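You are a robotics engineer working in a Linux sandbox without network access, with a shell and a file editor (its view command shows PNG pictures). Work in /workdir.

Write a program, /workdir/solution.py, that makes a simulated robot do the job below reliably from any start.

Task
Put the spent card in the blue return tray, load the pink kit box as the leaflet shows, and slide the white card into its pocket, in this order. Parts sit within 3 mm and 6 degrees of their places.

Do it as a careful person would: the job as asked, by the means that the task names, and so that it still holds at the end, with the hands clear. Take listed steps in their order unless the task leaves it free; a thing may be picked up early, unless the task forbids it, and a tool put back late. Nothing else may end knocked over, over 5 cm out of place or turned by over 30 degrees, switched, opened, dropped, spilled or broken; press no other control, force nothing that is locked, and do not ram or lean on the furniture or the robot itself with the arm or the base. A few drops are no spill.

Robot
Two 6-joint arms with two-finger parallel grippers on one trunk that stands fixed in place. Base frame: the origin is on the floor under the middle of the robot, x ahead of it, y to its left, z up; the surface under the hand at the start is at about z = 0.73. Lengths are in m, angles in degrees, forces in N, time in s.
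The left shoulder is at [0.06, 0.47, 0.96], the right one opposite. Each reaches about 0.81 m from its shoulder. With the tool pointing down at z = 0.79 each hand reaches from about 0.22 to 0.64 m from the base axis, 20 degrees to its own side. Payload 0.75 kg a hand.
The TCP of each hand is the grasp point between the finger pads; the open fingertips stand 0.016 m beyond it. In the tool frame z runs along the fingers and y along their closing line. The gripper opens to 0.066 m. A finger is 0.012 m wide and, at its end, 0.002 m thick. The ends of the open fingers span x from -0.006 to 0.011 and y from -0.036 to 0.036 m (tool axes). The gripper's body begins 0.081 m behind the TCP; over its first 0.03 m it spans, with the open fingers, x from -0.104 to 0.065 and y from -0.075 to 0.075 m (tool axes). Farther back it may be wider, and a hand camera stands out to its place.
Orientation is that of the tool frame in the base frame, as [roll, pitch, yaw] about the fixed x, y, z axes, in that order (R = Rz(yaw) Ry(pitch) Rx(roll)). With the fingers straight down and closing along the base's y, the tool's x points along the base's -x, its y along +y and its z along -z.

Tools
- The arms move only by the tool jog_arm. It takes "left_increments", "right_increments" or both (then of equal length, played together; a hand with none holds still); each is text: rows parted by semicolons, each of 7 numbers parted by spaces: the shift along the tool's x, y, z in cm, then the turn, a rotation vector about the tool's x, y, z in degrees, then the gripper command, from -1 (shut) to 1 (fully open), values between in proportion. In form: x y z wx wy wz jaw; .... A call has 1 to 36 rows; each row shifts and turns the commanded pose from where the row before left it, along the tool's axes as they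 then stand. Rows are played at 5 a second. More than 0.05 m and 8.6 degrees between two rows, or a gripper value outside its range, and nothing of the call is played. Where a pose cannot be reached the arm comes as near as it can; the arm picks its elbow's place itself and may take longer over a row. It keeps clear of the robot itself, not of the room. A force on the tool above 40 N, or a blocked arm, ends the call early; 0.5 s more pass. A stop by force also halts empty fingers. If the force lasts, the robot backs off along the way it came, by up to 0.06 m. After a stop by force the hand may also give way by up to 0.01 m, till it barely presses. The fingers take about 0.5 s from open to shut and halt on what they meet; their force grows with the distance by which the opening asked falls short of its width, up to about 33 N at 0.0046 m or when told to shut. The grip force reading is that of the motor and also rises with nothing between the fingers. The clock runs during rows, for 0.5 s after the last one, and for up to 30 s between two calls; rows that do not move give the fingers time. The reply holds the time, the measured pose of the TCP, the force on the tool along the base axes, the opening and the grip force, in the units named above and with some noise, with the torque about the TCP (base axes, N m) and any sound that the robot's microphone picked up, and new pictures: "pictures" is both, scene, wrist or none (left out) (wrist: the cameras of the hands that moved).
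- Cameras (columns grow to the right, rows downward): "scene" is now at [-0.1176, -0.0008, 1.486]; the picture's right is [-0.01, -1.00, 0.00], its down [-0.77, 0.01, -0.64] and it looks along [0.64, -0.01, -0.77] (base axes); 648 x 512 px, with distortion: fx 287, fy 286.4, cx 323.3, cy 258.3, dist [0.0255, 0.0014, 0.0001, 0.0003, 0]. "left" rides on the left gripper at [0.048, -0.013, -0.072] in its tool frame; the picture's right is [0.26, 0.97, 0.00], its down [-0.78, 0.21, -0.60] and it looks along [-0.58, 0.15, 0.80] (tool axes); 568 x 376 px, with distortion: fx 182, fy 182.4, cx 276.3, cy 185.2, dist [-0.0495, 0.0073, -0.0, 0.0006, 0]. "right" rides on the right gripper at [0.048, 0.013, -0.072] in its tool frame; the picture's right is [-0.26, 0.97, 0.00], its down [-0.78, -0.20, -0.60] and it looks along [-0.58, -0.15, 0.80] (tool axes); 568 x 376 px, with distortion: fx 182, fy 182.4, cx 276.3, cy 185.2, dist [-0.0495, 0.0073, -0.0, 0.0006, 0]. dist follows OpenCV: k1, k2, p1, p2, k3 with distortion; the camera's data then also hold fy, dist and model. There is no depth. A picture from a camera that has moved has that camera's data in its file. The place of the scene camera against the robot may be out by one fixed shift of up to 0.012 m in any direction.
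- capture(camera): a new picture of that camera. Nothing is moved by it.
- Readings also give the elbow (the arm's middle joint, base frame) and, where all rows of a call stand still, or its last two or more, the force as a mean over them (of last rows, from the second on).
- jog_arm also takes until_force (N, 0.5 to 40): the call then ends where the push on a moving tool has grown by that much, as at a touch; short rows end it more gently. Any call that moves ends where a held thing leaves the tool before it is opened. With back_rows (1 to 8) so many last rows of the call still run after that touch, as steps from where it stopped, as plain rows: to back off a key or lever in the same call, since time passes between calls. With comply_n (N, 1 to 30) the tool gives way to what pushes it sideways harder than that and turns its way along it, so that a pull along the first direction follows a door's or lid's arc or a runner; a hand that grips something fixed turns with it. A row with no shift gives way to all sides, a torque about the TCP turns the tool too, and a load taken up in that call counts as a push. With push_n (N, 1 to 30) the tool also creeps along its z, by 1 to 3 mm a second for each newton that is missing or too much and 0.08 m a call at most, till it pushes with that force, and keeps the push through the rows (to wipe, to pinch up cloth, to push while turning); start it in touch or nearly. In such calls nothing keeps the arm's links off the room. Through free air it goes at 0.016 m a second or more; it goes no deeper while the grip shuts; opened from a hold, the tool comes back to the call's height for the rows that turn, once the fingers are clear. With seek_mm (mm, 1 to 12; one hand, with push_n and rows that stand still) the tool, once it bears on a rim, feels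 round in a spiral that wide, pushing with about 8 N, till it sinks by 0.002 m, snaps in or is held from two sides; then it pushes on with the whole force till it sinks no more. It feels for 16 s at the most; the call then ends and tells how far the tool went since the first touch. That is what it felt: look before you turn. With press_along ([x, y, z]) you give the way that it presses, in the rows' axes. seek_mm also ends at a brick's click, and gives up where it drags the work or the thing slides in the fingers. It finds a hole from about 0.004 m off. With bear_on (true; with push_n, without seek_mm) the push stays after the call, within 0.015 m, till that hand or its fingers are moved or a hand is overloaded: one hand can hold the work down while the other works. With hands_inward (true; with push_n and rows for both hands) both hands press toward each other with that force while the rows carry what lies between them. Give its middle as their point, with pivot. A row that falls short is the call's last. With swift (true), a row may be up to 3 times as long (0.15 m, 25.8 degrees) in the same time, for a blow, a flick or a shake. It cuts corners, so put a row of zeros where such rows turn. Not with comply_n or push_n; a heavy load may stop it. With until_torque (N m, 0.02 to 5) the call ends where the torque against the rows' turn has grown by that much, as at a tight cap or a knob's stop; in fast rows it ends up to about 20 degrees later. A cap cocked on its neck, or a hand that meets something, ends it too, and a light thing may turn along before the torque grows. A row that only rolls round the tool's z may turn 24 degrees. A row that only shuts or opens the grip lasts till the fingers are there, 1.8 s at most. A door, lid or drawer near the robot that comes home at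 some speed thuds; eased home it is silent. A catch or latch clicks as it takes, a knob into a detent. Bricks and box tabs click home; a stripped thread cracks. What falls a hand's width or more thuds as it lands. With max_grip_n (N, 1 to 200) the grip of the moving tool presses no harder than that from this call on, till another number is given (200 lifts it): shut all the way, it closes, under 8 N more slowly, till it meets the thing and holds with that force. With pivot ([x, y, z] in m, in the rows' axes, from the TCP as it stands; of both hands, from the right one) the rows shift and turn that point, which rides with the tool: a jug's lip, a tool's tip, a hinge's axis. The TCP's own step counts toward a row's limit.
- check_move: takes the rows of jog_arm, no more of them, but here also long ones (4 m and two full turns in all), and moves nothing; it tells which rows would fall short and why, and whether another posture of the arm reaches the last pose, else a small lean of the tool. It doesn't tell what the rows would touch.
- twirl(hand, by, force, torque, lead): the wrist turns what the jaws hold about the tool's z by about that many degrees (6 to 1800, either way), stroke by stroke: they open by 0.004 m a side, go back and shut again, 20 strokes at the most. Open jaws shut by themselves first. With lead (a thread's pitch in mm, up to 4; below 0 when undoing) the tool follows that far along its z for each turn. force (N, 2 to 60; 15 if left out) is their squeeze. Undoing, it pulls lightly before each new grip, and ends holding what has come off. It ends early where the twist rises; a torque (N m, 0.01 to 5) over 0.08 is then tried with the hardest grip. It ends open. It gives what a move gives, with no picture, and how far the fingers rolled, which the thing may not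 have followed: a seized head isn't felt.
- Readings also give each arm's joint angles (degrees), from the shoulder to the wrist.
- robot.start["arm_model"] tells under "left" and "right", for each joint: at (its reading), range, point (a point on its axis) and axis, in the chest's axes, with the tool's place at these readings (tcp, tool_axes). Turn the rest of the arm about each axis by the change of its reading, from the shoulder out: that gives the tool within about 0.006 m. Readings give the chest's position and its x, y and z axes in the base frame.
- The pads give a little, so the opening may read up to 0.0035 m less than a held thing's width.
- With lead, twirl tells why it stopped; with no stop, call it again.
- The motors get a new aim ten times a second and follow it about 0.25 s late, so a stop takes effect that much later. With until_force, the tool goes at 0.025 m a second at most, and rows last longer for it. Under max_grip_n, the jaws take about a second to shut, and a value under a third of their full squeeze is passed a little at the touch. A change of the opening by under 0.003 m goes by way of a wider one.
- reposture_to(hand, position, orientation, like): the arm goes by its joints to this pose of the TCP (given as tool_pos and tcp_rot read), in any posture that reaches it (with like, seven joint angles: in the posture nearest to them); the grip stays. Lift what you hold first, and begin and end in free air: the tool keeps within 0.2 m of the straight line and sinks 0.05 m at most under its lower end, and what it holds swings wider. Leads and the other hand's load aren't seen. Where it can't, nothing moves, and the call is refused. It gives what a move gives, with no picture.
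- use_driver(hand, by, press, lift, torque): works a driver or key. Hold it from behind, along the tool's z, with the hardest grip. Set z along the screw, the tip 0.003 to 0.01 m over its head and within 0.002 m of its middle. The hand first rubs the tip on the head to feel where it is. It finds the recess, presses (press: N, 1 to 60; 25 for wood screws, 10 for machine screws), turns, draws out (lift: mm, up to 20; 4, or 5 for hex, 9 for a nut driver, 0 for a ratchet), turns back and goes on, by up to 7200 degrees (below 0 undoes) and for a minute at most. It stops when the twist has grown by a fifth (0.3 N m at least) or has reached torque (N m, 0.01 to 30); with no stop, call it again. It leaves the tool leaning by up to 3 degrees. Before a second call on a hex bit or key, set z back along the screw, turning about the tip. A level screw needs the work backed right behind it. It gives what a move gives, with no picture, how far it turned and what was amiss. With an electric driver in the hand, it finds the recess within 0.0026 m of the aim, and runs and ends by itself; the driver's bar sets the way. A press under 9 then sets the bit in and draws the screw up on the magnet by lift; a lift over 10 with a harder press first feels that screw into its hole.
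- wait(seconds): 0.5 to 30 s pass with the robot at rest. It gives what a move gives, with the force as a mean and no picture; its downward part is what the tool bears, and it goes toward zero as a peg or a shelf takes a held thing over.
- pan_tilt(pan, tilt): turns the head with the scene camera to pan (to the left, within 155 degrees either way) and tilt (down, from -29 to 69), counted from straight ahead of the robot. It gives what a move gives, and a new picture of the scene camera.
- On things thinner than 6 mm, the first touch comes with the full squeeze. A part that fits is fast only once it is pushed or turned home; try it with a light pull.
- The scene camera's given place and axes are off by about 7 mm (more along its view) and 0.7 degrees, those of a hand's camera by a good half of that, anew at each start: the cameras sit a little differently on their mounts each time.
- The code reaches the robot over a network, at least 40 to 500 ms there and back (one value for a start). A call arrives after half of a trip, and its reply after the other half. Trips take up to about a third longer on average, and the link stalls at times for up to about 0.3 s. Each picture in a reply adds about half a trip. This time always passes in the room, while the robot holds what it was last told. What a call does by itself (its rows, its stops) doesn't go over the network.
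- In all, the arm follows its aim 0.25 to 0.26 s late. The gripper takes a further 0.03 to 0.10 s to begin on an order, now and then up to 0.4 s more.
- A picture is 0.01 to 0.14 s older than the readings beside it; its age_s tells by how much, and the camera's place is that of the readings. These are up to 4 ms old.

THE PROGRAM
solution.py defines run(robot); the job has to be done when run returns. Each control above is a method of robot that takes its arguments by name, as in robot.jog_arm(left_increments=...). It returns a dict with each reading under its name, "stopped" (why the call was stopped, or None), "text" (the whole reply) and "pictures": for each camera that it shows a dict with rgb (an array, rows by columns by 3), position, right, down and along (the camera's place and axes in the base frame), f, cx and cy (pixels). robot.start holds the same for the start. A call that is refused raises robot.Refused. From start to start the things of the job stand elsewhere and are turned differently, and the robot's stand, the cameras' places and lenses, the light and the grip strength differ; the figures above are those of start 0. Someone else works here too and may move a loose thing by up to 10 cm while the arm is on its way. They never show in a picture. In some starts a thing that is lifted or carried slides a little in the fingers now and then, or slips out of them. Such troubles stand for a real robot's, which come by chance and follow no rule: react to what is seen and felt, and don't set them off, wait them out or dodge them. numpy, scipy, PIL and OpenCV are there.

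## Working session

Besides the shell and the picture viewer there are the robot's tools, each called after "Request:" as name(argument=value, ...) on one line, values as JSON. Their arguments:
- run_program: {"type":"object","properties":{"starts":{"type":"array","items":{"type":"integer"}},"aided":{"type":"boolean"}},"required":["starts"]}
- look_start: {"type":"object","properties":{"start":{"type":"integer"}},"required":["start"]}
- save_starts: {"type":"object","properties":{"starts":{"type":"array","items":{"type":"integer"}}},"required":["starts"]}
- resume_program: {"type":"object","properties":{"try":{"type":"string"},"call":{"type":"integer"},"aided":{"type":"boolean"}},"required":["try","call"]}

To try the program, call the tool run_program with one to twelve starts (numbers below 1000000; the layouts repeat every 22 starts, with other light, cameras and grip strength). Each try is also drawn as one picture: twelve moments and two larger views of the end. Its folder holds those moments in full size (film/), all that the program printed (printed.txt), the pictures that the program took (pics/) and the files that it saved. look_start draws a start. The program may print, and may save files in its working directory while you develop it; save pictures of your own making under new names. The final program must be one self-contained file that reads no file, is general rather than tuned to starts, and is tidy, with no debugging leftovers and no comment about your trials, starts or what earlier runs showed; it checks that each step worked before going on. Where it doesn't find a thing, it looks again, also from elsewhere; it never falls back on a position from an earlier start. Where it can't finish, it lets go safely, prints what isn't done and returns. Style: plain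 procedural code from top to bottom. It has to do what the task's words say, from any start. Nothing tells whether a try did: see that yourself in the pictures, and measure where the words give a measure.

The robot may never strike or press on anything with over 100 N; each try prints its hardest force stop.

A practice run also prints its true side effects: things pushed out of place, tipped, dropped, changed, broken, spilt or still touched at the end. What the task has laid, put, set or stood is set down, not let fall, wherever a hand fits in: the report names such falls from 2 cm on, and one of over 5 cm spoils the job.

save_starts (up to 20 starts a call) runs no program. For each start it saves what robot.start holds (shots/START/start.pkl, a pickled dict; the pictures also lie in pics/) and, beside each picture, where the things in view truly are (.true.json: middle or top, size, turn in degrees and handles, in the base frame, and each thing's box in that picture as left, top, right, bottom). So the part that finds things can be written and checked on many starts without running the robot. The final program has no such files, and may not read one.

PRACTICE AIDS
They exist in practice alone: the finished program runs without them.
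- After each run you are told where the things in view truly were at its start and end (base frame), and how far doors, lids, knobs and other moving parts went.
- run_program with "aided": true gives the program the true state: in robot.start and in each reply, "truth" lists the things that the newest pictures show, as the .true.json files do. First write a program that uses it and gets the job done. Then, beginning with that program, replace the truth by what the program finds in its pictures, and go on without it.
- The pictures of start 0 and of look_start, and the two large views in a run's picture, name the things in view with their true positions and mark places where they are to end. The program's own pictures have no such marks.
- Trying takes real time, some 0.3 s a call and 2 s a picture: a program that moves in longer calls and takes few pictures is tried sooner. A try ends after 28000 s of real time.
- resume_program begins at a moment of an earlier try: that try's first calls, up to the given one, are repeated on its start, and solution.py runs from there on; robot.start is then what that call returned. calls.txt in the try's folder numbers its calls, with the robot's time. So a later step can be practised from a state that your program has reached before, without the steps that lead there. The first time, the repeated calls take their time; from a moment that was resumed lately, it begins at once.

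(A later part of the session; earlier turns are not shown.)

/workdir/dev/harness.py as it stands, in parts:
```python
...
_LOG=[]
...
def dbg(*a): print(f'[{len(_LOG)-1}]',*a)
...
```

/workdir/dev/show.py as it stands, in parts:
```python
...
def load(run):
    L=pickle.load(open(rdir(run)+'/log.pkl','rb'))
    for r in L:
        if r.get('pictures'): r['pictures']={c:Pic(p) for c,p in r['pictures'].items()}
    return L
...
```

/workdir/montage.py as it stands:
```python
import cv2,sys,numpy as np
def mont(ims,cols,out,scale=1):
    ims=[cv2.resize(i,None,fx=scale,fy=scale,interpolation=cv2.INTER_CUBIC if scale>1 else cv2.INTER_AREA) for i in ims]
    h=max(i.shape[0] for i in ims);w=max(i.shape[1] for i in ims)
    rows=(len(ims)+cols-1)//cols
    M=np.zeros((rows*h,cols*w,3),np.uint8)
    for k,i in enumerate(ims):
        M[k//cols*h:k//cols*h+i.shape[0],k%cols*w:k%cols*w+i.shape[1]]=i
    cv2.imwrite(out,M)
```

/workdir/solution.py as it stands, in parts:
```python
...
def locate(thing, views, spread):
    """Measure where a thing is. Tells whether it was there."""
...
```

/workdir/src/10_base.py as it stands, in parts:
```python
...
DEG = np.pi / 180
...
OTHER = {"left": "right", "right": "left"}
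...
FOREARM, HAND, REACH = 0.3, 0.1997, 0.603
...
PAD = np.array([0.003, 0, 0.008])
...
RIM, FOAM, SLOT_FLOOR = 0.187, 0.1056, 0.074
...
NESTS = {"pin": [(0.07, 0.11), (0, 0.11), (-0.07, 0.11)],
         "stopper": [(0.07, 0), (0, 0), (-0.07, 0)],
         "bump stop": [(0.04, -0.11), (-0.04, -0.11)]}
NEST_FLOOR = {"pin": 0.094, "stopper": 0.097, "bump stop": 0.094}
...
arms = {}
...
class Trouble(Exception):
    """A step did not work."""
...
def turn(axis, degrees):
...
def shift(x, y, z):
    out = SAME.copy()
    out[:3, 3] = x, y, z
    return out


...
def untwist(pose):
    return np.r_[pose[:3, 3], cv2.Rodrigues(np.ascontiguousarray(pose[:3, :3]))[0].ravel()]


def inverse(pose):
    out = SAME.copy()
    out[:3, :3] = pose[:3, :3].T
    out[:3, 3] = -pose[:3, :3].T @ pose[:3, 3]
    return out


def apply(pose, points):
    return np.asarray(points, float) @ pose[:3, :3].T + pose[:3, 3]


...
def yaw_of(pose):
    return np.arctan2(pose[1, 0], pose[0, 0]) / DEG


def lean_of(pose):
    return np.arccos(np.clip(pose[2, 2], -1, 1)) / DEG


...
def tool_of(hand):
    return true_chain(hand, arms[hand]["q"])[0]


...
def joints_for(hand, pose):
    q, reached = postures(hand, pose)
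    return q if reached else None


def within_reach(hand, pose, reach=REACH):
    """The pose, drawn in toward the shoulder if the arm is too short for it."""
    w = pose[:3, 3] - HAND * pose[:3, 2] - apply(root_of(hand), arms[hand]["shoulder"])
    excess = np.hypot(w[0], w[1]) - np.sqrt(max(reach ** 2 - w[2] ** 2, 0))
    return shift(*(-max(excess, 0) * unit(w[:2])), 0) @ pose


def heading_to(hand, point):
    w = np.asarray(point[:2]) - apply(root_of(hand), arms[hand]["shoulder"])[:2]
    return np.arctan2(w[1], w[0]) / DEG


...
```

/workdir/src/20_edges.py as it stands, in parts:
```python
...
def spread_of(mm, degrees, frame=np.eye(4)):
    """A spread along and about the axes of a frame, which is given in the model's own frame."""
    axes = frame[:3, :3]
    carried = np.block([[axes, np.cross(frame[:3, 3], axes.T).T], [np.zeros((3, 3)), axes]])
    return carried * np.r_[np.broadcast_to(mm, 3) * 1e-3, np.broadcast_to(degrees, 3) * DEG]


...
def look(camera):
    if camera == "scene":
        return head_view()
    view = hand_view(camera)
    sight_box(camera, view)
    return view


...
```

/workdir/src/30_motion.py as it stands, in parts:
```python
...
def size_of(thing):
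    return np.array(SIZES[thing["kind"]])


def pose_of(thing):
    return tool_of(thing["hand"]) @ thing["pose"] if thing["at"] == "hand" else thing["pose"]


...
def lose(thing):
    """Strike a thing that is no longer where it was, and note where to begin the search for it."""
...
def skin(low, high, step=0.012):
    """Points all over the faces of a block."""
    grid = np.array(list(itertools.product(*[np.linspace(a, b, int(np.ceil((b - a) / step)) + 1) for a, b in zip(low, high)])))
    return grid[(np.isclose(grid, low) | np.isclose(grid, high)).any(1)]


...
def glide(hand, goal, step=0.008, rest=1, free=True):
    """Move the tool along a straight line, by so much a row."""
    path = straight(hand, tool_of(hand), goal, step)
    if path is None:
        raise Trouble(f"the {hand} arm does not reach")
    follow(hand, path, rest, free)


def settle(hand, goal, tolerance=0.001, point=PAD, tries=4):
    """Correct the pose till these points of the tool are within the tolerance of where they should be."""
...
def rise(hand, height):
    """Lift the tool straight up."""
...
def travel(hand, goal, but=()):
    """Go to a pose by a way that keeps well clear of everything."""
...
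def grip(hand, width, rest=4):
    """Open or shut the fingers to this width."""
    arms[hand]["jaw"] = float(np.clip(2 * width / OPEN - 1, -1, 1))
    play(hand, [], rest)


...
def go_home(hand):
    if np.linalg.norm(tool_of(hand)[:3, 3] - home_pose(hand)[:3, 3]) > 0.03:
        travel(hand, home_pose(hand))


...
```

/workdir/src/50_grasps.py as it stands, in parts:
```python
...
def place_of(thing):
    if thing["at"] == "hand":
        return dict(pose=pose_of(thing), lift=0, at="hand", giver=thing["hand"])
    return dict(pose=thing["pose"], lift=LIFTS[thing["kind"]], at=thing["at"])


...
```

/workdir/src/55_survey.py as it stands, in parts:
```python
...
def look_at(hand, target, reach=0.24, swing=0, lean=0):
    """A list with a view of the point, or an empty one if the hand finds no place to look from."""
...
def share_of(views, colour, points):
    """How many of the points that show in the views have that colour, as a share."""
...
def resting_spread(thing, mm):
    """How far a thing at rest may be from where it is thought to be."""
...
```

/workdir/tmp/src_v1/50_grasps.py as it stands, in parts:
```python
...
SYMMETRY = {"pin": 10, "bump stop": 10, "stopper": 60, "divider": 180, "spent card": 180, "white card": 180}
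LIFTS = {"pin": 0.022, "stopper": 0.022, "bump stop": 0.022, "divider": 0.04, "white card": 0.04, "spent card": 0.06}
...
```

```bash
cd /workdir && cat src/60_steps.py src/70_run.py dev/harness.py dev/off.py dev/feas.py dev/show.py dev/layouts.py; cat tmp/src_v1/50_grasps.py
```

```text
# ---------------------------------------------------------------- taking and putting

CLEAR = 0.4
NUDGES = [(0, 0), (0, 0), (0.0015, 0), (-0.0015, 0), (0, 0.0015), (0, -0.0015)]
CARD_LEAN = 30


def forget(thing):
    things[:] = [t for t in things if t is not thing]


def feet_of(thing):
    """The points by which a thing's place is judged: the middle of a part's foot, the lower corners of a plate."""
    return np.zeros((1, 3)) if thing["kind"] in NESTS else np.array([[0.5, 0, 0], [-0.5, 0, 0]]) * size_of(thing)


def locate(thing, views, spread):
    """Measure where a thing is. Tells whether it was there."""
    found = match(views, thing["kind"], pose_of(thing), spread, screens(thing))
    #DBG dbg('  locate', thing["kind"], fmt(found["pose"]), 'moved', untwist(inverse(pose_of(thing)) @ found["pose"]) * [1e3, 1e3, 1e3, 57, 57, 57], found["seen"], '%.2f %.2f' % (found["share"], found["clear"]), world['res'][:2], 'w %.1f' % (arms[thing['hand']]['width'] * 1e3) if thing['at'] == 'hand' else '')
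    if found["clear"] > CLEAR:
        thing["pose"] = inverse(tool_of(thing["hand"])) @ found["pose"] if thing["at"] == "hand" else found["pose"]
    return found["clear"] > CLEAR


def check_hold(hand, cameras):
    """Measure with these hands' cameras how the thing sits in the fingers."""
    thing, views = arms[hand]["held"], [look(camera) for camera in cameras]
    pads = inverse(thing["pose"]) @ shift(*PAD)
    for slide in (1, 3):
        if locate(thing, views, spread_of((2.5 * slide, 0.7, 2.5 * slide), (1, 3 * slide, 1.5), pads)):
            return
    raise Trouble(f"the {thing['kind']} does not show in the {hand} hand")


def let_go(hand):
    """Open the fingers and draw them back."""
    thing = arms[hand]["held"]
    arms[hand]["held"] = None
    if thing["hand"] == hand:
        thing.update(pose=pose_of(thing), at="rest")
    grip(hand, min(thing["width"] + 0.016, OPEN))
    glide(hand, tool_of(hand) @ shift(0, 0, -BACK), free=False)


def take(thing, grasp, tool):
    """Grip a thing where it rests, or out of the other hand. Gives False if it has to be planned for anew."""
    hand, planned, views = grasp["hand"], pose_of(thing), []
    giver = thing["hand"] if thing["at"] == "hand" else None
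    grip(hand, opening_for(grasp), rest=0)
    travel(hand, tool @ shift(0, 0, -BACK))
    for back, mm in ((0.02, 6), (0, 2)):
        views.append(look(hand))
        if not locate(thing, views, resting_spread(thing, mm)):
            if not giver:
                forget(thing)
            raise Trouble(f"the {thing['kind']} is not where it was")
        moved = untwist(inverse(planned) @ pose_of(thing))
        if back and (np.linalg.norm(moved[:3]) > 0.02 or np.linalg.norm(moved[3:]) > 7 * DEG):
            return False
        goal = pose_of(thing) @ inverse(planned) @ tool @ shift(0, 0, -back)
        glide(hand, goal)
    settle(hand, goal, 0.0015)
    grip(hand, 0)
    if not -0.0045 < arms[hand]["width"] - grasp["width"] < 0.003:
        grip(hand, opening_for(grasp))
        glide(hand, tool_of(hand) @ shift(0, 0, -BACK), free=False)
        raise Trouble(f"the {hand} hand missed the {thing['kind']}")
    held, pinched = inverse(tool_of(hand)) @ pose_of(thing), apply(inverse(grasp["pose"]), PAD)
    if not giver:
        thing["origin"] = place_of(thing)
    thing.update(at="hand", hand=hand, pose=shift(0, -apply(held, pinched)[1], 0) @ held, width=grasp["width"])
    arms[hand]["held"] = thing
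    if giver:
        let_go(giver)
        go_home(giver)
    else:
        glide(hand, shift(0, 0, LIFTS[thing["kind"]]) @ tool_of(hand), free=False)
    check_hold(hand, [hand])
    return True


def way_in(kind, place):
    """The stages of the last stretch as shifts from the place, each with how closely it is to be held."""
    if place["at"] == "rest":
        return [((0, 0, place["lift"]), 0.002), ((0, 0, -0.002), None)]
    if kind in NESTS:
        depth = FOAM - NEST_FLOOR[kind]
        return [((0, 0, depth + 0.011), 0.002), ((0, 0, depth + 0.007), 0.0008), ((0, 0, -0.001), None)]
    if kind == "divider":
        return [((0, 0, 0.122), 0.002), ((0, 0, 0.11), 0.001), ((0, 0, 0.085), None), ((0, 0, 0.04), 0.0012),
                ((0, 0, 0.018), None), ((0, 0, 0.001), None)]
    return [((-0.006, 0, 0.058), 0.002), ((-0.006, 0, 0.05), 0.001), ((0.002, 0, 0.041), None), ((0.002, 0, 0.028), None),
            ((0.001, 0, 0), None)]


def lower(hand, goal, stages, cameras):
    """Bring the held thing down stage by stage, measuring at each. Where it catches, go back up and aim anew."""
    thing = arms[hand]["held"]
    feet, k, snags = feet_of(thing), 0, 0
    while k < len(stages):
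        offset, tolerance = stages[k]
        pose = shift(*NUDGES[snags], 0) @ shift(*offset) @ goal

        def too_high():
            return (apply(pose_of(thing), feet) - apply(pose, feet))[:, 2].max()

        if k or snags:
            glide(hand, pose @ inverse(thing["pose"]), 0.004, free=False)
            if too_high() > 0.0025:
                glide(hand, shift(0, 0, -0.001) @ pose @ inverse(thing["pose"]), 0.004, free=False)
        #DBG dbg('  stage', k, (apply(pose_of(thing), feet) - apply(pose, feet)).ravel() * 1e3, _LOG[-1].get(hand + '_contact_force'))
        check_hold(hand, cameras)
        if tolerance:
            settle(hand, pose @ inverse(thing["pose"]), tolerance, apply(thing["pose"], feet))
        elif too_high() > 0.005:
            snags += 1
            #DBG dbg('  SNAG', too_high())
            if snags == len(NUDGES):
                glide(hand, shift(*stages[0][0]) @ goal @ inverse(thing["pose"]), free=False)
                raise Trouble(f"the {thing['kind']} does not go in")
            k = max(j for j in range(k) if stages[j][1]) - 1
        k += 1


def is_seated(thing, place):
    miss = inverse(place["pose"]) @ thing["pose"]
    spin = yaw_of(miss) % SYMMETRY[thing["kind"]]
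    feet = apply(miss @ turn("z", -round(yaw_of(miss) / 180) * 180), feet_of(thing)) - feet_of(thing)
    if thing["kind"] == "stopper" and min(spin, 60 - spin) > 4.5:
        return False
    return np.abs(feet[:, 2]).max() < 0.004 and np.abs(feet[:, :2]).max() < 0.006 and lean_of(miss) < 7


def hover(hand, place):
    """Carry the held thing over the place. Gives the pose that it is to have there."""
    thing = arms[hand]["held"]
    tool = best_tool(thing, place, obstacles(None, [thing]))[1]
    if tool is None:
        raise Trouble(f"the {hand} hand cannot bring the {thing['kind']} to its place")
    travel(hand, shift(0, 0, place["lift"]) @ tool)
    return tool @ thing["pose"]


def put(hand, place):
    """Set the held thing into the place, let go, and see how it sits."""
    thing, cameras = arms[hand]["held"], [hand]
    goal = hover(hand, place)
    if place["at"] == "hand":
        return
    if thing["kind"] not in NESTS and look_at(OTHER[hand], (*goal[:2, 3], 0.19), 0.26, 0, 45):
        cameras.append(OTHER[hand])
    lower(hand, goal, way_in(thing["kind"], place), cameras)
    let_go(hand)
    if place["at"] == "rest":
        thing["pose"] = goal
    elif locate(thing, [look(camera) for camera in cameras], spread_of((1.5, 1.5, 2), 1.5)) and is_seated(thing, place):
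        thing["at"], place["filled"] = "goal", True


def tray_place():
    """Where the spent card is set on its edge: along the tray's far side, leaning toward the robot."""
    tray = next(t for t in things if t["kind"] == "tray")["pose"]
    outward = turn("z", heading_to("right", tray[:3, 3]))[:3, 0]
    tray = tray @ turn("z", 0 if tray[:3, 1] @ outward > 0 else 180)
    return dict(pose=tray @ shift(0, 0.038, 0.003) @ turn("x", CARD_LEAN), lift=0.07, at="goal", tray=tray)


def lay_card(hand):
    """Set the card's lower edge on the tray's floor and let the card sink down on one finger."""
    card, tray = arms[hand]["held"], next(t for t in things if t["kind"] == "tray")
    hover(hand, tray_place())
    if not locate(tray, [look(hand)], resting_spread(tray, 6)):
        forget(tray)
        raise Trouble("the tray is not where it was")
    place = tray_place()
    goal = min((place["pose"] @ turn("z", spin) for spin in (0, 180)), key=lambda p: -p[:3, 0] @ pose_of(card)[:3, 0])
    check_hold(hand, [hand])
    tool = goal @ inverse(card["pose"])
    settle(hand, shift(0, 0, 0.05) @ tool, 0.0015, apply(card["pose"], feet_of(card)))
    glide(hand, shift(0, 0, 0.008) @ tool, 0.005)
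    settle(hand, shift(0, 0, 0.008) @ tool, 0.0015, apply(card["pose"], feet_of(card)))
    glide(hand, tool, 0.003, free=False)
    #DBG check_hold(hand, [hand]); head_view()
    card.update(pose=place["tray"] @ shift(0, 0.038, 0.004) @ turn("x", 90), at="goal")
    arms[hand]["held"] = None
    grip(hand, 0.03)
    #DBG look(hand)
    across = place["tray"][:3, 1]
    glide(hand, shift(*(-0.016 * across - [0, 0, 0.022])) @ tool, 0.003, free=False)
    #DBG look(hand)
    glide(hand, shift(*(-0.034 * across - [0, 0, 0.008])) @ tool, 0.003, free=False)
    #DBG look(hand)
    glide(hand, shift(0, 0, 0.06) @ tool_of(hand), free=False)
    views = look_at(hand, apply(place["tray"], (0, 0, 0)), 0.2)
    inside = apply(place["tray"], skin((-0.095, -0.025, 0.005), (0.095, 0.025, 0.005)))
    #DBG dbg('  yellow', share_of(views, "yellow", inside))
    if share_of(views, "yellow", inside) < 0.35:
        raise Trouble("the spent card does not lie in the tray")
# ---------------------------------------------------------------- the job

def places_in_order():
    """What goes where, in the leaflet's order; far nests before near ones."""
    places = [dict(kind=kind, pose=shift(x, y, NEST_FLOOR[kind]), lift=FOAM - NEST_FLOOR[kind] + 0.012)
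              for kind in NESTS for x, y in NESTS[kind]]
    places += [dict(kind="divider", pose=shift(0, y, SLOT_FLOOR), lift=0.124) for y in SLOTS[::-1]]
    places.append(dict(kind="white card", pose=shift(*POCKET) @ turn("y", -3) @ turn("z", 90), lift=0.06))
    return [dict(place, at="goal", filled=False) for place in places]


def return_spent_card():
    card = next(t for t in things if t["kind"] == "spent card")
    for _ in range(4):
        survey_blue("tray", "right", find_tray)
        if card["at"] == "rest":
            _, grasp, tool, _ = plan(card, tray_place())
            #DBG dbg('PLAN card', grasp and grasp['hand'], grasp and fmt(tool))
            go_home(OTHER[grasp["hand"]])
            if not take(card, grasp, tool):
                continue
        return lay_card(card["hand"])


def fill(place):
    """Bring a thing of the right kind to the place, by as many legs as it takes."""
    kind = place["kind"]
    for _ in range(8):
        if place["filled"]:
            return
        if kind in NESTS:
            survey_parts()
        free = [t for t in things if t["kind"] == kind and t["at"] == "hand"]
        free = free or [t for t in things if t["kind"] == kind and t["at"] == "rest"]
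        (merit, grasp, tool, target), thing = max(((plan(t, place), t) for t in free), key=lambda p: p[0][0])
        #DBG dbg('PLAN', kind, fmt(place['pose']), '%.1f' % merit, grasp and (grasp['hand'], grasp['width'], fmt(tool), '->', target['at'], fmt(target['pose'])))
        if grasp is None:
            raise Trouble(f"no hand can bring a {kind} to its place")
        if thing["at"] != "hand":
            go_home(OTHER[grasp["hand"]])
        if take(thing, grasp, tool):
            put(grasp["hand"], target)
        #DBG tell(kind)


def run(robot):
    begin(robot)
    add("spent card", shift(*POCKET) @ turn("z", 90))
    get_ready()
    survey_blue("stand", "left", find_stand)
    survey_blue("tray", "right", find_tray)
    survey_parts()
    #DBG [dbg(t['kind'], fmt(t['pose'])) for t in things]
    return_spent_card()
    #DBG tell('spent card')
    for place in places_in_order():
        fill(place)
    for hand in HANDS:
        go_home(hand)

import pickle as _pk, time as _time, traceback as _tb, sys as _sys
_LOG=[]
class _Rec:
    def __init__(s,robot):
        s._r=robot; s.start=robot.start; s.Refused=robot.Refused; _LOG.append(dict(robot.start,call='start',args={},tag='start'))
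    def __getattr__(s,name):
        def f(**k):
            fr=_sys._getframe(1); st=[]
            while fr and len(st)<9 and fr.f_code.co_name not in('run','_main'): st.append(fr.f_code.co_name); fr=fr.f_back
            snap=_pk.dumps(({a:b for a,b in world.items() if a not in('robot','views')},arms,things)) if name!='capture' and any(n in st for n in('travel','grip')) else None
            t0=_time.time(); r=getattr(s._r,name)(**k); r['wall']=_time.time()-t0
            _LOG.append(dict(r,call=name,args=k,state=snap,tag='<'.join(st),cal={h:(a['cal'].copy(),a['mount'].copy()) for h,a in arms.items()},base=world.get('base'),head=world.get('head'),
                things=[{a:(b.copy() if isinstance(b,np.ndarray) else b) for a,b in t.items()} for t in things]))
            return r
        return f
def dbg(*a): print(f'[{len(_LOG)-1}]',*a)
def fmt(P): return '(%.1f %.1f %.1f | yaw %.1f lean %.1f)'%(*(P[:3,3]*1e3),yaw_of(P),lean_of(P))
def truth(): 
    return next((r['truth'] for r in reversed(_LOG) if r.get('truth')),[])
np.set_printoptions(suppress=True,linewidth=200,precision=2)
_main=run
def run(robot):
    t=_time.process_time(); w=_time.time()
    try: _main(_Rec(robot))
    except Exception: print(_tb.format_exc())
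    finally:
        _dump(); print('cpu',_time.process_time()-t,'wall',_time.time()-w,'calls',len(_LOG),'pics',sum(len(r.get('pictures',())) for r in _LOG)); print(' \n'*3000)
def restore(rundir,k):
    """dev only: take up the state that an earlier try had just before its call k+1"""
    L=_pk.load(open('/workdir/runs/'+rundir+'/log.pkl','rb')); st=L[k+1]['state']
    w,a,t=_pk.loads(st); world.update(w); arms.update(a); things[:]=t; _LOG[0]['truth0']=L[0].get('truth0',L[0].get('truth'))
def tell(kind):
    n={'pin':'flanged pin','stopper':'hex stopper','white card':'order card'}.get(kind,kind)
    T0=_LOG[0].get('truth0') or _LOG[0].get('truth')
    if not T0: return
    c=[t for t in T0 if t['name']=='spent card'][0]; B=np.array(c['centre'])*[1,1,0]+[.152,0,.73]
    dbg('  truth',[(np.round((np.r_[t['centre'][:2],t['foot_top_z'][0]]-B)*1e3).astype(int).tolist(),t['yaw'],t['tilt']) for t in truth() if t['name']==n and 'centre' in t])

def _dump():
    out=[]
    for r in _LOG:
        r=dict(r)
        if r.get('pictures'): r['pictures']={c:dict(p,rgb=cv2.imencode('.jpg',p['rgb'],[cv2.IMWRITE_JPEG_QUALITY,97,cv2.IMWRITE_JPEG_SAMPLING_FACTOR,cv2.IMWRITE_JPEG_SAMPLING_FACTOR_444])[1]) for c,p in r['pictures'].items()}
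        out.append(r)
    _pk.dump(out,open('log.pkl','wb'))
"""offline helpers: load a run's log into the solution's state"""
import sys,glob,pickle,types,numpy as np,cv2
sys.path.insert(0,'/workdir'); sys.path.insert(0,'/workdir/dev')
from show import load,rdir
from montage import mont
S=types.ModuleType('S')
exec(compile(''.join(open(f).read() for f in sorted(glob.glob('/workdir/src/*.py'))).replace('#DBG ',''),'SRC','exec'),S.__dict__)
S.dbg=print; S.world['res']=(0,0)
S.fmt=lambda P:'(%.1f %.1f %.1f | yaw %.1f lean %.1f)'%(*(P[:3,3]*1e3),S.yaw_of(P),S.lean_of(P))
globals().update({k:v for k,v in S.__dict__.items() if not k.startswith('__')})
np.set_printoptions(suppress=True,linewidth=200,precision=2)
def state(L,i,calfrom=None):
    r=L[i]; c=L[calfrom if calfrom is not None else min(i+1,len(L)-1)]
    S.world.update(base=c['base'],head=c['head'],unseen=0)
    for h in HANDS:
        S.arms[h]=dict(shoulder=np.array([0.06,0.47*SIDE[h],0.96]),cal=c['cal'][h][0].copy(),mount=c['cal'][h][1],held=None,sights=[],settled=True,jaw=1.)
    for k in range(i+1):
        if 'left_tool_pos' in L[k] or 'right_tool_pos' in L[k]: note(L[k])
    S.things[:]=[dict(t) for t in r.get('things',[])]
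    for t in S.things:
        if t['at']=='hand': S.arms[t['hand']]['held']=t
def getview(L,i,cam,calfrom=None):
    state(L,i,calfrom); p=L[i]['pictures'][cam]; p=dict(p,rgb=p['rgb'])
    if cam=='scene': return as_view(p,S.world['head'])
    v=as_view(p,tool_of(cam)@mount_of(cam))
    for s in finger_solids(S.arms[cam]['width']): blank(v,v['free'],apply(inverse(mount_of(cam)),s))
    blank_arm(v,OTHER[cam])
    return dict(v,hand=cam,q=S.arms[cam]['q'])
def rectify(v,origin,ex,ey,xr,yr,ppm=5000,grid=.01,gamma=1):
    xs=np.arange(*xr,1/ppm); ys=np.arange(*yr,1/ppm)[::-1]
    P=np.array(origin)+xs[None,:,None]*np.array(ex)+ys[:,None,None]*np.array(ey)
    uv=pixels(v,P).astype(np.float32)
    im=cv2.remap(v['rgb'],uv[...,0],uv[...,1],cv2.INTER_CUBIC)[:,:,::-1]
    im=(255*(im/255.)**gamma).astype(np.uint8).copy()
    for x in np.arange(np.ceil(xr[0]/grid)*grid,xr[1],grid):
        u=int((x-xr[0])*ppm); cv2.putText(im,'%d'%round(x*1e3),(u-8,12),0,.4,(0,255,0),1)
        for y in np.arange(np.ceil(yr[0]/grid)*grid,yr[1],grid):
            w=int((yr[1]-y)*ppm); cv2.circle(im,(u,w),1,(0,255,0),-1); cv2.putText(im,'%d'%round(y*1e3),(0,w+4),0,.4,(0,255,0),1)
    return im
def crop(v,centre,half=50,sc=6,pts=(),gamma=1):
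    c=np.round(centre).astype(int); M=np.array([[sc,0,-(c[0]-half)*sc],[0,sc,-(c[1]-half)*sc]],float)
    im=cv2.warpAffine(v['rgb'][:,:,::-1],M,(2*half*sc,2*half*sc),flags=cv2.INTER_CUBIC)
    im=(255*(im/255.)**gamma).astype(np.uint8).copy()
    for k,P in enumerate(pts):
        for u in np.array(P).reshape(-1,2): cv2.circle(im,tuple(np.clip(M@[*u,1],-9999,9999).round().astype(int)),1,((0,0,255),(0,255,0),(255,100,0),(0,255,255))[k%4],-1)
    return im
def save(ims,cols,sc=1,name='a'): mont(ims,cols,f'/workdir/tmp/{name}.png',sc)
def truths(L,i=0):
    T0={}
    for t in L[i]['truth']: T0.setdefault(t['name'],[]).append(t)
    return T0
import os,sys,time; sys.path.insert(0,'/workdir/dev')
from off import *
from layouts import layout
def setup(s):
    T=layout(s); B=np.array(T['spent card'][0]['centre'])*[1,1,0]+[.152,0,.73]
    L=load(7) if 'L7' not in globals() else L7; globals()['L7']=L
    state(L,62); S.world['base']=shift(*-B)
    for h in HANDS: S.arms[h]['cal'][:]=0
    S.things.clear()
    names={'flanged pin':'pin','hex stopper':'stopper','bump stop':'bump stop','divider':'divider','order card':'white card','spent card':'spent card'}
    for n,k in names.items():
        for t in T[n]:
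            S.things.append(dict(kind=k,at='rest',pose=shift(*(np.r_[t['centre'][:2],t['foot_top_z'][0]]-B))@turn('z',t['yaw']+(90 if k in('divider','stopper') else 0))))
    t=T['blue return tray'][0];S.things.append(dict(kind='tray',at='rest',pose=shift(*(np.r_[t['top'][:2],.73]-B))@turn('z',t['yaw'])))
    return B
def tilt(g): return int(round(np.arctan2(-g['pose'][0,2],-g['pose'][2,2])/DEG))
def desc(g):
    p=apply(inverse(g['pose']),PAD)*1e3
    return '%s%d^%d%s'%(g['hand'][0].upper(),tilt(g),round(p[2]),'' if g['kind'] in NESTS else '@%d'%round(-p[0]))
def chainof(g,pl,goal):
    s=desc(g)
    while pl['at']!='goal': g,pl=pl['next']; s+='>'+desc(g)
    return s+('s%d'%round(pl['short']*1e3) if pl['short'] else '')+'l'*('giver' in pl)
if __name__=='__main__':
  for s in [int(a) for a in sys.argv[1:]] or range(22):
    B=setup(s); t0=time.time(); out=[]
    d=[t for t in S.things if t['kind']=='divider']; w=[t for t in S.things if t['kind']=='white card'][0]
    S.things.append(dict(kind='stand',at='rest',pose=min(d,key=lambda t:np.linalg.norm(t['pose'][:3,3]-w['pose'][:3,3]))['pose']@shift(0,0,-.008)))
    goals=[('spent card',tray_place())]+[(p['kind'],p) for p in places_in_order()]
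    for k,goal in goals:
        if os.environ.get('K') and k not in os.environ['K']:
            [t for t in S.things if t['kind']==k and t['at']=='rest'][0].update(at='goal',pose=goal['pose']); continue
        c=[t for t in S.things if t['kind']==k and t['at']=='rest']; goal['kind']=k
        t,g,tool,pl=plan(c,goal) or (c[0],None,None,None); m=S.world['merit']
        out.append('FAIL' if g is None else '%s(%.0f)'%(chainof(g,pl,goal),-m))
        t.update(at='goal',pose=goal['pose'])
    print(s,B[:2],' '.join(out),'%.0fs'%(time.time()-t0),flush=True)
import sys,pickle,cv2,glob,numpy as np
sys.path.insert(0,'/workdir')
from montage import mont
def rdir(run):
    a=str(run).split('.')
    return sorted(glob.glob(f'/workdir/runs/{int(a[0]):03d}_*'+(f'start{a[1]}' if len(a)>1 else '')))[0]
class Pic(dict):
    def __getitem__(s,k):
        v=dict.__getitem__(s,k)
        return cv2.imdecode(v,1) if k=='rgb' and v.ndim<3 else v
def load(run):
    L=pickle.load(open(rdir(run)+'/log.pkl','rb'))
    for r in L:
        if r.get('pictures'): r['pictures']={c:Pic(p) for c,p in r['pictures'].items()}
    return L
if __name__=='__main__':
    L=load(sys.argv[1]); cols=int(sys.argv[2]); sc=float(sys.argv[3]); ims=[]
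    for a in sys.argv[4:]:
        i=int(a.rstrip('lrs')); c={'l':'left','r':'right','s':'scene'}.get(a[-1]) or list(L[i]['pictures'])[0]
        im=L[i]['pictures'][c]['rgb'][:,:,::-1].copy()
        cv2.putText(im,a,(3,15),0,0.5,(0,0,255),1); ims.append(im)
    mont(ims,cols,'/workdir/tmp/a.png',sc)
import json,glob,numpy as np
def layout(s):
    best={}
    for f in sorted(glob.glob(f'/workdir/shots/{s}/pics/*.true.json')):
        d=json.load(open(f)); T=[v for v in d.values() if isinstance(v,list)][0] if isinstance(d,dict) else d
        for t in T:
            best.setdefault((t['name'],tuple(t.get('centre',t.get('top')))),t)
    out={}
    for t in best.values(): out.setdefault(t['name'],[]).append(t)
    return out
if __name__=='__main__':
    for s in range(22):
        T=layout(s); print(s,[len(T.get(n,[])) for n in ('flanged pin','hex stopper','bump stop','divider','order card')],[n for n in T if n not in('flanged pin','hex stopper','bump stop','divider','order card','spent card','kit box','picking tray','return tray','blue return tray')], T['spent card'][0]['centre'], T['picking tray'][0]['centre'],T['picking tray'][0]['yaw'])
    print({n:T[n] for n in T if 'stand' in n or 'rack' in n})
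# ---------------------------------------------------------------- choosing grasps

BACK = 0.045
# Where each kind is gripped: along it, how high, its width there, and what speaks against that place.
HOLDS = {"pin": [(0, 0.039, 0.02, 0)], "stopper": [(0, 0.025, 0.024, 0)],
         "bump stop": [(0, 0.021, 0.04, 0), (0, 0.0425, 0.008, 3)],
         "divider": [(-x, 0.084, 0.003, 40 * x) for x in (0, 0.03, 0.055, 0.075, 0.095)],
         "spent card": [(-x, 0.064, 0.001, 25 * x) for x in (0, 0.03, 0.06)],
         "white card": [(-x, 0.064, 0.001, 25 * x) for x in (0, 0.03, 0.06, 0.09)]}
TILTS = (0, 8, 16, 24, 32, 39, 46, 53, 59, 64, -16, -32)
SYMMETRY = {"pin": 10, "bump stop": 10, "stopper": 60, "divider": 180, "spent card": 180, "white card": 180}
LIFTS = {"pin": 0.022, "stopper": 0.022, "bump stop": 0.022, "divider": 0.04, "white card": 0.04, "spent card": 0.06}
NO_GOOD, DETOUR = -100, 5


def grasps_of(kind):
    """All the ways to hold that kind, each with the thing's pose in the tool's frame."""
    grasps = []
    for hand, (x, z, width, cost), tilt in itertools.product(HANDS, HOLDS[kind], TILTS):
        if kind in NESTS or 0 <= tilt <= 59:
            for spin in range(0, 60, 10) if kind == "stopper" else (0,):
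                tool = turn("z", spin) @ shift(x, 0, z) @ pointing(0, tilt) @ shift(*-PAD)
                grasps.append(dict(hand=hand, kind=kind, pose=inverse(tool), width=width,
                                   cost=cost + (tilt / 40) ** 2 + (tilt < 0)))
    return sorted(grasps, key=lambda grasp: grasp["cost"])


def opening_for(grasp):
    return min(grasp["width"] + 0.018, OPEN)


def comfort(q):
    """How well the arm can steer in this posture, and how far it is from its joints' limits: zero at best."""
    a = q / DEG
    cramped = np.maximum([(32 - a[2]) / 8, (30 - a[4]) / 7, (a[4] - 100) / 8, (a[1] - 61) / 3], 0)
    return -np.square(cramped).sum() - (a[3] / 110) ** 4 - (a[5] / 125) ** 4 - (a[3] / 150) ** 2 - (a[5] / 150) ** 2


def best_tool(grasp, place, blocks):
    """The merit of the best tool pose that has the thing at the place, and that pose. The ways up and back count too."""
    hand, held, found = grasp["hand"], inverse(grasp["pose"]), []
    if place["at"] == "hand":
        others_half = block((-1, -0.5, 0), (1, 0.008, 1), shift(0, place["pose"][1, 3], 0) @ turn("z", 90 - 90 * SIDE[hand]))
        blocks = stacked(list(zip(*blocks)) + [others_half])
    for spin in range(0, 360, SYMMETRY[grasp["kind"]]):
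        tool = place["pose"] @ turn("z", spin) @ held
        q = joints_for(hand, tool)
        if q is not None:
            found.append((comfort(q), spin, tool, q))
    best = NO_GOOD, None
    for ease, _, tool, q in sorted(found, reverse=True):
        if ease <= best[0]:
            break
        others = [joints_for(hand, p) for p in (shift(0, 0, place["lift"]) @ tool, tool @ shift(0, 0, -BACK))]
        if any(other is None for other in others):
            continue
        gap = 0.012
        for posture in [q] + others:
            if gap > 0.001:
                gap = min(gap, clearance(hand, posture, opening_for(grasp), blocks))
        merit = min(ease, comfort(others[0])) - ((0.012 - gap) * 300) ** 2
        if gap > 0.001 and merit > best[0]:
            best = merit, tool
    return best


def place_of(thing):
    return dict(pose=pose_of(thing), lift=LIFTS[thing["kind"]] * (thing["at"] != "hand"), at=thing["at"])


def spots_for(thing):
    """Where a thing may change hands or be gripped anew: free places on the table, or the air for plates."""
    if thing["kind"] not in NESTS:
        return [dict(pose=world["base"] @ shift(0.35, 0, 1.0) @ turn("z", 90), lift=0, at="hand")]
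    others = [t["pose"][:2, 3] for t in things if t is not thing and t["at"] == "rest"]
    places = [(-0.232, y) for y in (0, 0.06, -0.06, 0.12, -0.12, -0.18, -0.26)] + [(-0.215, y) for y in (-0.33, -0.42, -0.5)]
    return [dict(pose=shift(*p, 0), lift=0.025, at="rest") for p in places
            if all(np.linalg.norm(p - other) > 0.06 for other in others)]


def plan(thing, goal):
    """The best first leg of the thing's way to the goal: merit, grasp, tool pose to take it at, and where it goes."""
    blocks, places, memo = obstacles(None, [thing]), [place_of(thing), goal], {}
    grasps = grasps_of(thing["kind"])
    if thing["at"] == "hand":
        grasps = [grasp for grasp in grasps if grasp["hand"] != thing["hand"]]
    else:
        places += spots_for(thing)

    def tool_at(g, p):
        if (g, p) not in memo:
            memo[g, p] = best_tool(grasps[g], places[p], blocks)
        return memo[g, p]

    def leg(a, b, least, barred=None):
        best = least, None
        for g, grasp in enumerate(grasps):
            if grasp["hand"] != barred and -grasp["cost"] > best[0] and tool_at(g, a)[0] - grasp["cost"] > best[0]:
                merit = tool_at(g, a)[0] + tool_at(g, b)[0] - grasp["cost"]
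                if merit > best[0]:
                    best = merit, g
        return best

    best = *leg(1, 0, NO_GOOD * 0.9), 1
    for p in range(2, len(places)):
        second, later = leg(1, p, best[0] + DETOUR)
        if later is not None:
            first, g = leg(0, p, best[0] + DETOUR - second, grasps[later]["hand"] if places[p]["at"] == "hand" else None)
            if g is not None:
                best = first + second - DETOUR, g, p
                #DBG world['g2'] = grasps[later]
    merit, g, p = best
    return (merit, None, None, None) if g is None else (merit, grasps[g], tool_at(g, 0)[1], places[p])
```

View /workdir/start0/pics/000_scene.png

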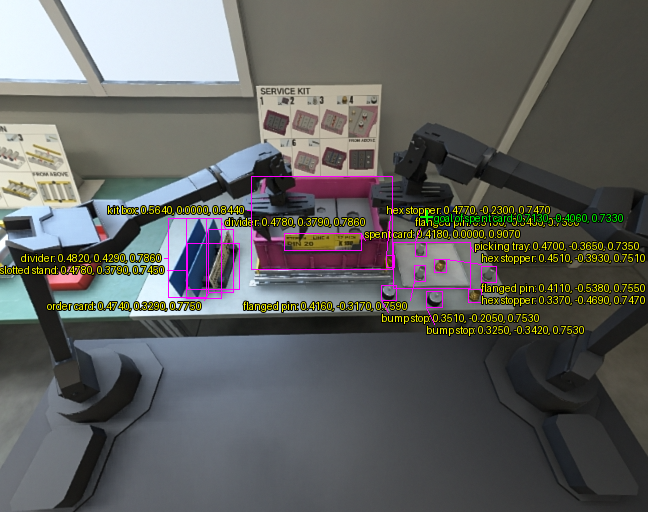

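```bash
cd /workdir && cat > src/60_steps.py <<'EOF'
# ---------------------------------------------------------------- taking and putting

NUDGES = [(0, 0), (0, 0), (0.0015, 0), (-0.0015, 0), (0, 0.0015), (0, -0.0015)]
CARD_LEAN, CARD_FOOT = 30, 0.038


def feet_of(thing):
    """The points by which a thing's place is judged: the middle of a part's foot, the lower corners of a plate."""
    return np.zeros((1, 3)) if thing["kind"] in NESTS else np.array([[0.5, 0, 0], [-0.5, 0, 0]]) * size_of(thing)


def check_hold(hand, helpers=()):
    """Measure how the thing sits in the fingers. A hand's own camera sees a plate edge on, so the head's helps."""
    thing = arms[hand]["held"]
    cameras = [hand, *helpers] + ["scene"] * (thing["kind"] not in NESTS)
    views, pads = [look(camera) for camera in cameras], inverse(thing["pose"]) @ shift(*PAD)
    for slide in (1, 3):
        if locate(thing, views, spread_of((3.5 * slide, 0.7, 3.5 * slide), (1, 3 * slide, 1.5), pads)):
            return
    raise Trouble(f"the {thing['kind']} does not show in the {hand} hand")


def open_and_withdraw(hand, grasp):
    grip(hand, grasp["opening"])
    glide(hand, within_reach(hand, tool_of(hand) @ shift(0, 0, -grasp["back"])), free=False)


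def close_in(thing, grasp, tool):
    """Bring the open fingers round a thing, aiming anew after each look. Gives False if it is far from where it was."""
    hand, planned, views = grasp["hand"], pose_of(thing), []
    grip(hand, grasp["opening"], rest=0)
    travel(hand, tool @ shift(0, 0, -grasp["back"]))
    for back, mm in [(grasp["back"] - 0.012, 6), (0, 2)] + [(0, 2)] * (thing["at"] == "hand"):
        if thing["at"] == "hand":
            check_hold(thing["hand"], [hand])
        else:
            views.append(look(hand))
            if not locate(thing, views, resting_spread(thing, mm)):
                lose(thing)
                raise Trouble(f"the {thing['kind']} is not where it was")
        moved = untwist(inverse(planned) @ pose_of(thing))
        if back and (np.linalg.norm(moved[:3]) > 0.012 or np.linalg.norm(moved[3:]) > 7 * DEG):
            return False
        goal = pose_of(thing) @ inverse(planned) @ tool @ shift(0, 0, -back)
        glide(hand, goal)
    settle(hand, goal, 0.0015)
    return True


def take(thing, grasp, tool):
    """Grip a thing where it rests, or out of the other hand."""
    hand, giver = grasp["hand"], thing["hand"] if thing["at"] == "hand" else None
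    if not giver:
        go_home(OTHER[hand])
    if not close_in(thing, grasp, tool):
        return
    grip(hand, 0)
    least = -1 if "card" in thing["kind"] else max(grasp["width"] - 0.0045, 0.4 * grasp["width"])
    gripped = least < arms[hand]["width"] < grasp["width"] + 0.003
    if gripped and giver:
        check_hold(giver, [hand])
        x, _, z = apply(inverse(pose_of(thing)) @ tool_of(hand), PAD) - size_of(thing) * (0, 0, 0.5)
        gripped = (np.abs([x, z]) < size_of(thing)[[0, 2]] / 2 - 0.003).all()
    if not gripped:
        open_and_withdraw(hand, grasp)
        raise Trouble(f"the {hand} hand missed the {thing['kind']}")
    held, pinched, given = inverse(tool_of(hand)) @ pose_of(thing), apply(inverse(grasp["pose"]), PAD), dict(thing)
    thing.update(grasp, at="hand", pose=shift(0, -apply(held, pinched)[1], 0) @ held)
    arms[hand]["held"] = thing
    if giver:
        arms[giver]["held"] = None
        open_and_withdraw(giver, given)
        go_home(giver)
    else:
        thing["origin"] = place_of(given)
        rise(hand, LIFTS[thing["kind"]])
    check_hold(hand)


def way_in(kind, place):
    """The stages of the last stretch as shifts from where the thing is let go, each with how closely it is to be held."""
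    if place["at"] == "rest":
        return [((0, 0, place["lift"]), 0.002), ((0, 0, 0.008), 0.002), ((0, 0, -0.002), 1)]
    if kind in NESTS:
        depth = FOAM - NEST_FLOOR[kind]
        stages, last = [(0, depth + 0.011, 0.002), (0, depth + 0.007, 0.0008)], (0, 0, -0.001)
    elif kind == "divider":
        stages, last = [(0, 0.122, 0.002), (0, 0.11, 0.001), (0, 0.085, None), (0, 0.04, 0.0012), (0, 0.018, None)], (0, 0, 0.001)
    else:
        stages, last = [(-0.006, 0.058, 0.002), (-0.006, 0.05, 0.001), (0.002, 0.041, None), (0.002, 0.028, None)], (0.001, 0, 0)
    return [((x, 0, z - place["short"]), tolerance) for x, z, tolerance in stages if z > place["short"] + 0.004] + [(last, None)]


def lower(hand, goal, stages, helpers):
    """Bring the held thing down stage by stage, measuring at each. Where it catches, go back up and aim anew."""
    thing = arms[hand]["held"]
    feet, k, snags = feet_of(thing), 0, 0
    check_hold(hand, helpers)
    while k < len(stages):
        offset, tolerance = stages[k]
        pose = shift(*NUDGES[snags], 0) @ shift(*offset) @ goal

        def too_high():
            return (apply(pose_of(thing), feet) - apply(pose, feet))[:, 2].max()

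        glide(hand, pose @ inverse(thing["pose"]), 0.004, free=False)
        if too_high() > 0.0025:
            glide(hand, shift(0, 0, -0.001) @ pose @ inverse(thing["pose"]), 0.004, free=False)
        #DBG dbg('  stage', k, (apply(pose_of(thing), feet) - apply(pose, feet)).ravel() * 1e3, _LOG[-1].get(hand + '_contact_force'))
        check_hold(hand, helpers)
        if tolerance:
            settle(hand, pose @ inverse(thing["pose"]), tolerance, apply(thing["pose"], feet))
        elif too_high() > 0.004:
            snags += 1
            #DBG dbg('  SNAG', too_high())
            if snags == len(NUDGES):
                glide(hand, shift(*stages[0][0]) @ goal @ inverse(thing["pose"]), free=False)
                raise Trouble(f"the {thing['kind']} does not go in")
            k = max(j for j in range(k) if stages[j][1]) - 1
        k += 1


def is_seated(thing, goal):
    miss = inverse(goal["pose"]) @ thing["pose"]
    spin = yaw_of(miss) % SYMMETRY[thing["kind"]]
    feet = apply(miss @ turn("z", -round(yaw_of(miss) / 180) * 180), feet_of(thing)) - feet_of(thing)
    if thing["kind"] == "stopper" and min(spin, 60 - spin) > 4.5:
        return False
    return np.abs(feet[:, 2]).max() < 0.004 and np.abs(feet[:, :2]).max() < 0.006 and lean_of(miss) < 7


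def hover(hand, place, tool):
    """Carry the held thing over the place, with some room for it to slide in the fingers if the arm reaches that high."""
    poses = [within_reach(hand, shift(0, 0, place["lift"] + room) @ tool, REACH - 0.001) for room in (0.014, 0.007, 0)]
    travel(hand, next((pose for pose in poses if joints_for(hand, pose) is not None), poses[-1]))


def put(hand, place, tool, goal):
    """Set the held thing down at a place on its way to the goal, let go, and see how it sits."""
    thing, helpers = arms[hand]["held"], []
    kind, end = thing["kind"], tool @ thing["pose"]
    hover(hand, place, tool)
    if kind not in NESTS and look_at(OTHER[hand], (*end[:2, 3], 0.19), 0.26, 0, 45):
        helpers.append(OTHER[hand])
    lower(hand, end, way_in(kind, place), helpers)
    arms[hand]["held"] = None
    thing.update(at="rest", pose=end)
    open_and_withdraw(hand, thing)
    if place["at"] == "goal":
        spin = round(yaw_of(inverse(goal["pose"]) @ end) / SYMMETRY[kind]) * SYMMETRY[kind]
        thing["pose"], views = goal["pose"] @ turn("z", spin), [look(camera) for camera in [hand, *helpers]]
        if not any(locate(thing, views, spread_of((1.5 * far, 1.5 * far, 2 * far), (1.5 * far, 1.5 * far, 2.5))) for far in (1, 4)):
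            lose(thing)
        elif is_seated(thing, goal):
            thing["at"], goal["thing"] = "goal", thing
            return
        raise Trouble(f"the {kind} is not seated")


def tray_place():
    """Where the spent card is set on its edge: along the tray's far side, leaning toward the robot."""
    tray = next(t for t in things if t["kind"] == "tray")["pose"]
    outward = turn("z", heading_to("right", tray[:3, 3]))[:3, 0]
    tray = tray @ turn("z", 0 if tray[:3, 1] @ outward > 0 else 180)
    return dict(pose=tray @ shift(0, CARD_FOOT, 0.003) @ turn("x", CARD_LEAN), lift=0.07, tray=tray)


def lay_card(hand, tool, goal):
    """Set the card's lower edge on the tray's floor and let the card sink down on one finger."""
    card, tray = arms[hand]["held"], next(t for t in things if t["kind"] == "tray")
    hover(hand, goal, tool)
    if not locate(tray, [look(hand)], resting_spread(tray, 6)):
        lose(tray)
        raise Trouble("the tray is not where it was")
    place = tray_place()
    end = min((place["pose"] @ turn("z", spin) for spin in (0, 180)), key=lambda p: -p[:3, 0] @ pose_of(card)[:3, 0])
    for height in (0.05, 0.008):
        check_hold(hand)
        tool = end @ inverse(card["pose"])
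        glide(hand, shift(0, 0, height) @ tool, 0.005)
        settle(hand, shift(0, 0, height) @ tool, 0.0015, apply(card["pose"], feet_of(card)))
    glide(hand, tool, 0.003, free=False)
    card.update(pose=place["tray"] @ shift(0, CARD_FOOT, 0.004) @ turn("x", 90), at="goal")
    arms[hand]["held"] = None
    grip(hand, 0.03)
    tips = apply(inverse(place["tray"]) @ tool, [(PAD[0], y, 0.015) for y in (0.015, -0.015)])
    under = tips[tips[:, 2].argmin()]
    for y, z in ((-0.021, 0.029), (-0.034, 0.039)):
        glide(hand, shift(*place["tray"][:3, :3] @ (0, y - under[1], z - under[2])) @ tool, 0.003, free=False)
        #DBG look(hand)
    rise(hand, 0.06)
    views = look_at(hand, place["tray"][:3, 3], 0.2)
    inside = apply(place["tray"], skin((-0.095, -0.025, 0.005), (0.095, 0.025, 0.005)))
    #DBG dbg('  yellow', share_of(views, "yellow", inside))
    if share_of(views, "yellow", inside) < 0.35:
        lose(card)
        raise Trouble("the spent card does not lie in the tray")
    goal["thing"] = card
EOF
python3 - <<'EOF'
import pickle,sys
sys.path.insert(0,'/workdir/dev')
from show import *
import glob
for d in sorted(glob.glob('/workdir/runs/013*')+glob.glob('/workdir/runs/014*')):
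    try: L=pickle.load(open(d+'/log.pkl','rb'))
    except Exception as e: print(d,e); continue
    for i,r in enumerate(L):
        if r.get('stopped'): print(d[-20:],i,r['t'],r['stopped'],r['tag'])
    T=[r for r in L if r.get('truth')]
    print(d[-20:],len(L),L[-1].get('t'))
print([t for t in T[-1]['truth']][:3])
EOF
ls runs; cat runs/013*start1/printed.txt | head -50
```

```text
kdir/runs/013_start0 195 None
dir/runs/013_start13 292 582.9 stopped in row 11 (right hand): the held thing left the tool; the commanded pose is now the measured one play<follow<travel<hover<put<fill
dir/runs/013_start13 293 582.9
kdir/runs/013_start3 87 None
kdir/runs/013_start4 214 428.2
kdir/runs/013_start6 223 441.7 stopped in row 27 (left hand): the held thing left the tool; the commanded pose is now the measured one play<follow<travel<hover<put<fill
kdir/runs/013_start6 224 441.7
kdir/runs/013_start8 95 204.5 stopped in row 9 (right hand): the held thing left the tool; the commanded pose is now the measured one play<follow<travel<hover<put<fill
kdir/runs/013_start8 96 204.5
kdir/runs/014_start1 228 None
kdir/runs/014_start4 206 None
kdir/runs/014_start5 81 181.7 stopped in row 9 (left hand): the held thing left the tool; the commanded pose is now the measured one play<follow<travel<hover<put<fill
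kdir/runs/014_start5 82 181.7
kdir/runs/014_start6 100 None
[{'name': 'spent card', 'centre': [0.629, -0.466, 0.735], 'size': [0.21, 0.001, 0.074], 'yaw': -106.0, 'tilt': 90, 'foot_top_z': [0.734, 0.735]}, {'name': 'blue return tray', 'top': [0.62, -0.457, 0.733], 'size': [0.223, 0.098], 'yaw': -105.0}, {'name': 'divider', 'centre': [0.351, 0.003, 0.818], 'size': [0.003, 0.262, 0.096], 'yaw': 180.0, 'tilt': 0, 'foot_top_z': [0.77, 0.866]}]
003_start6
004_start6
005_start4
005_start6
006_start6
007_start4
008_start4
009_start4
010_start4
011_start4
012_start1
012_start16
012_start18
012_start19
012_start5
012_start9
013_start0
013_start13
013_start3
013_start4
013_start6
013_start8
014_start1
014_start4
014_start5
014_start6cat: 'runs/013*start1/printed.txt': No such file or directory
```

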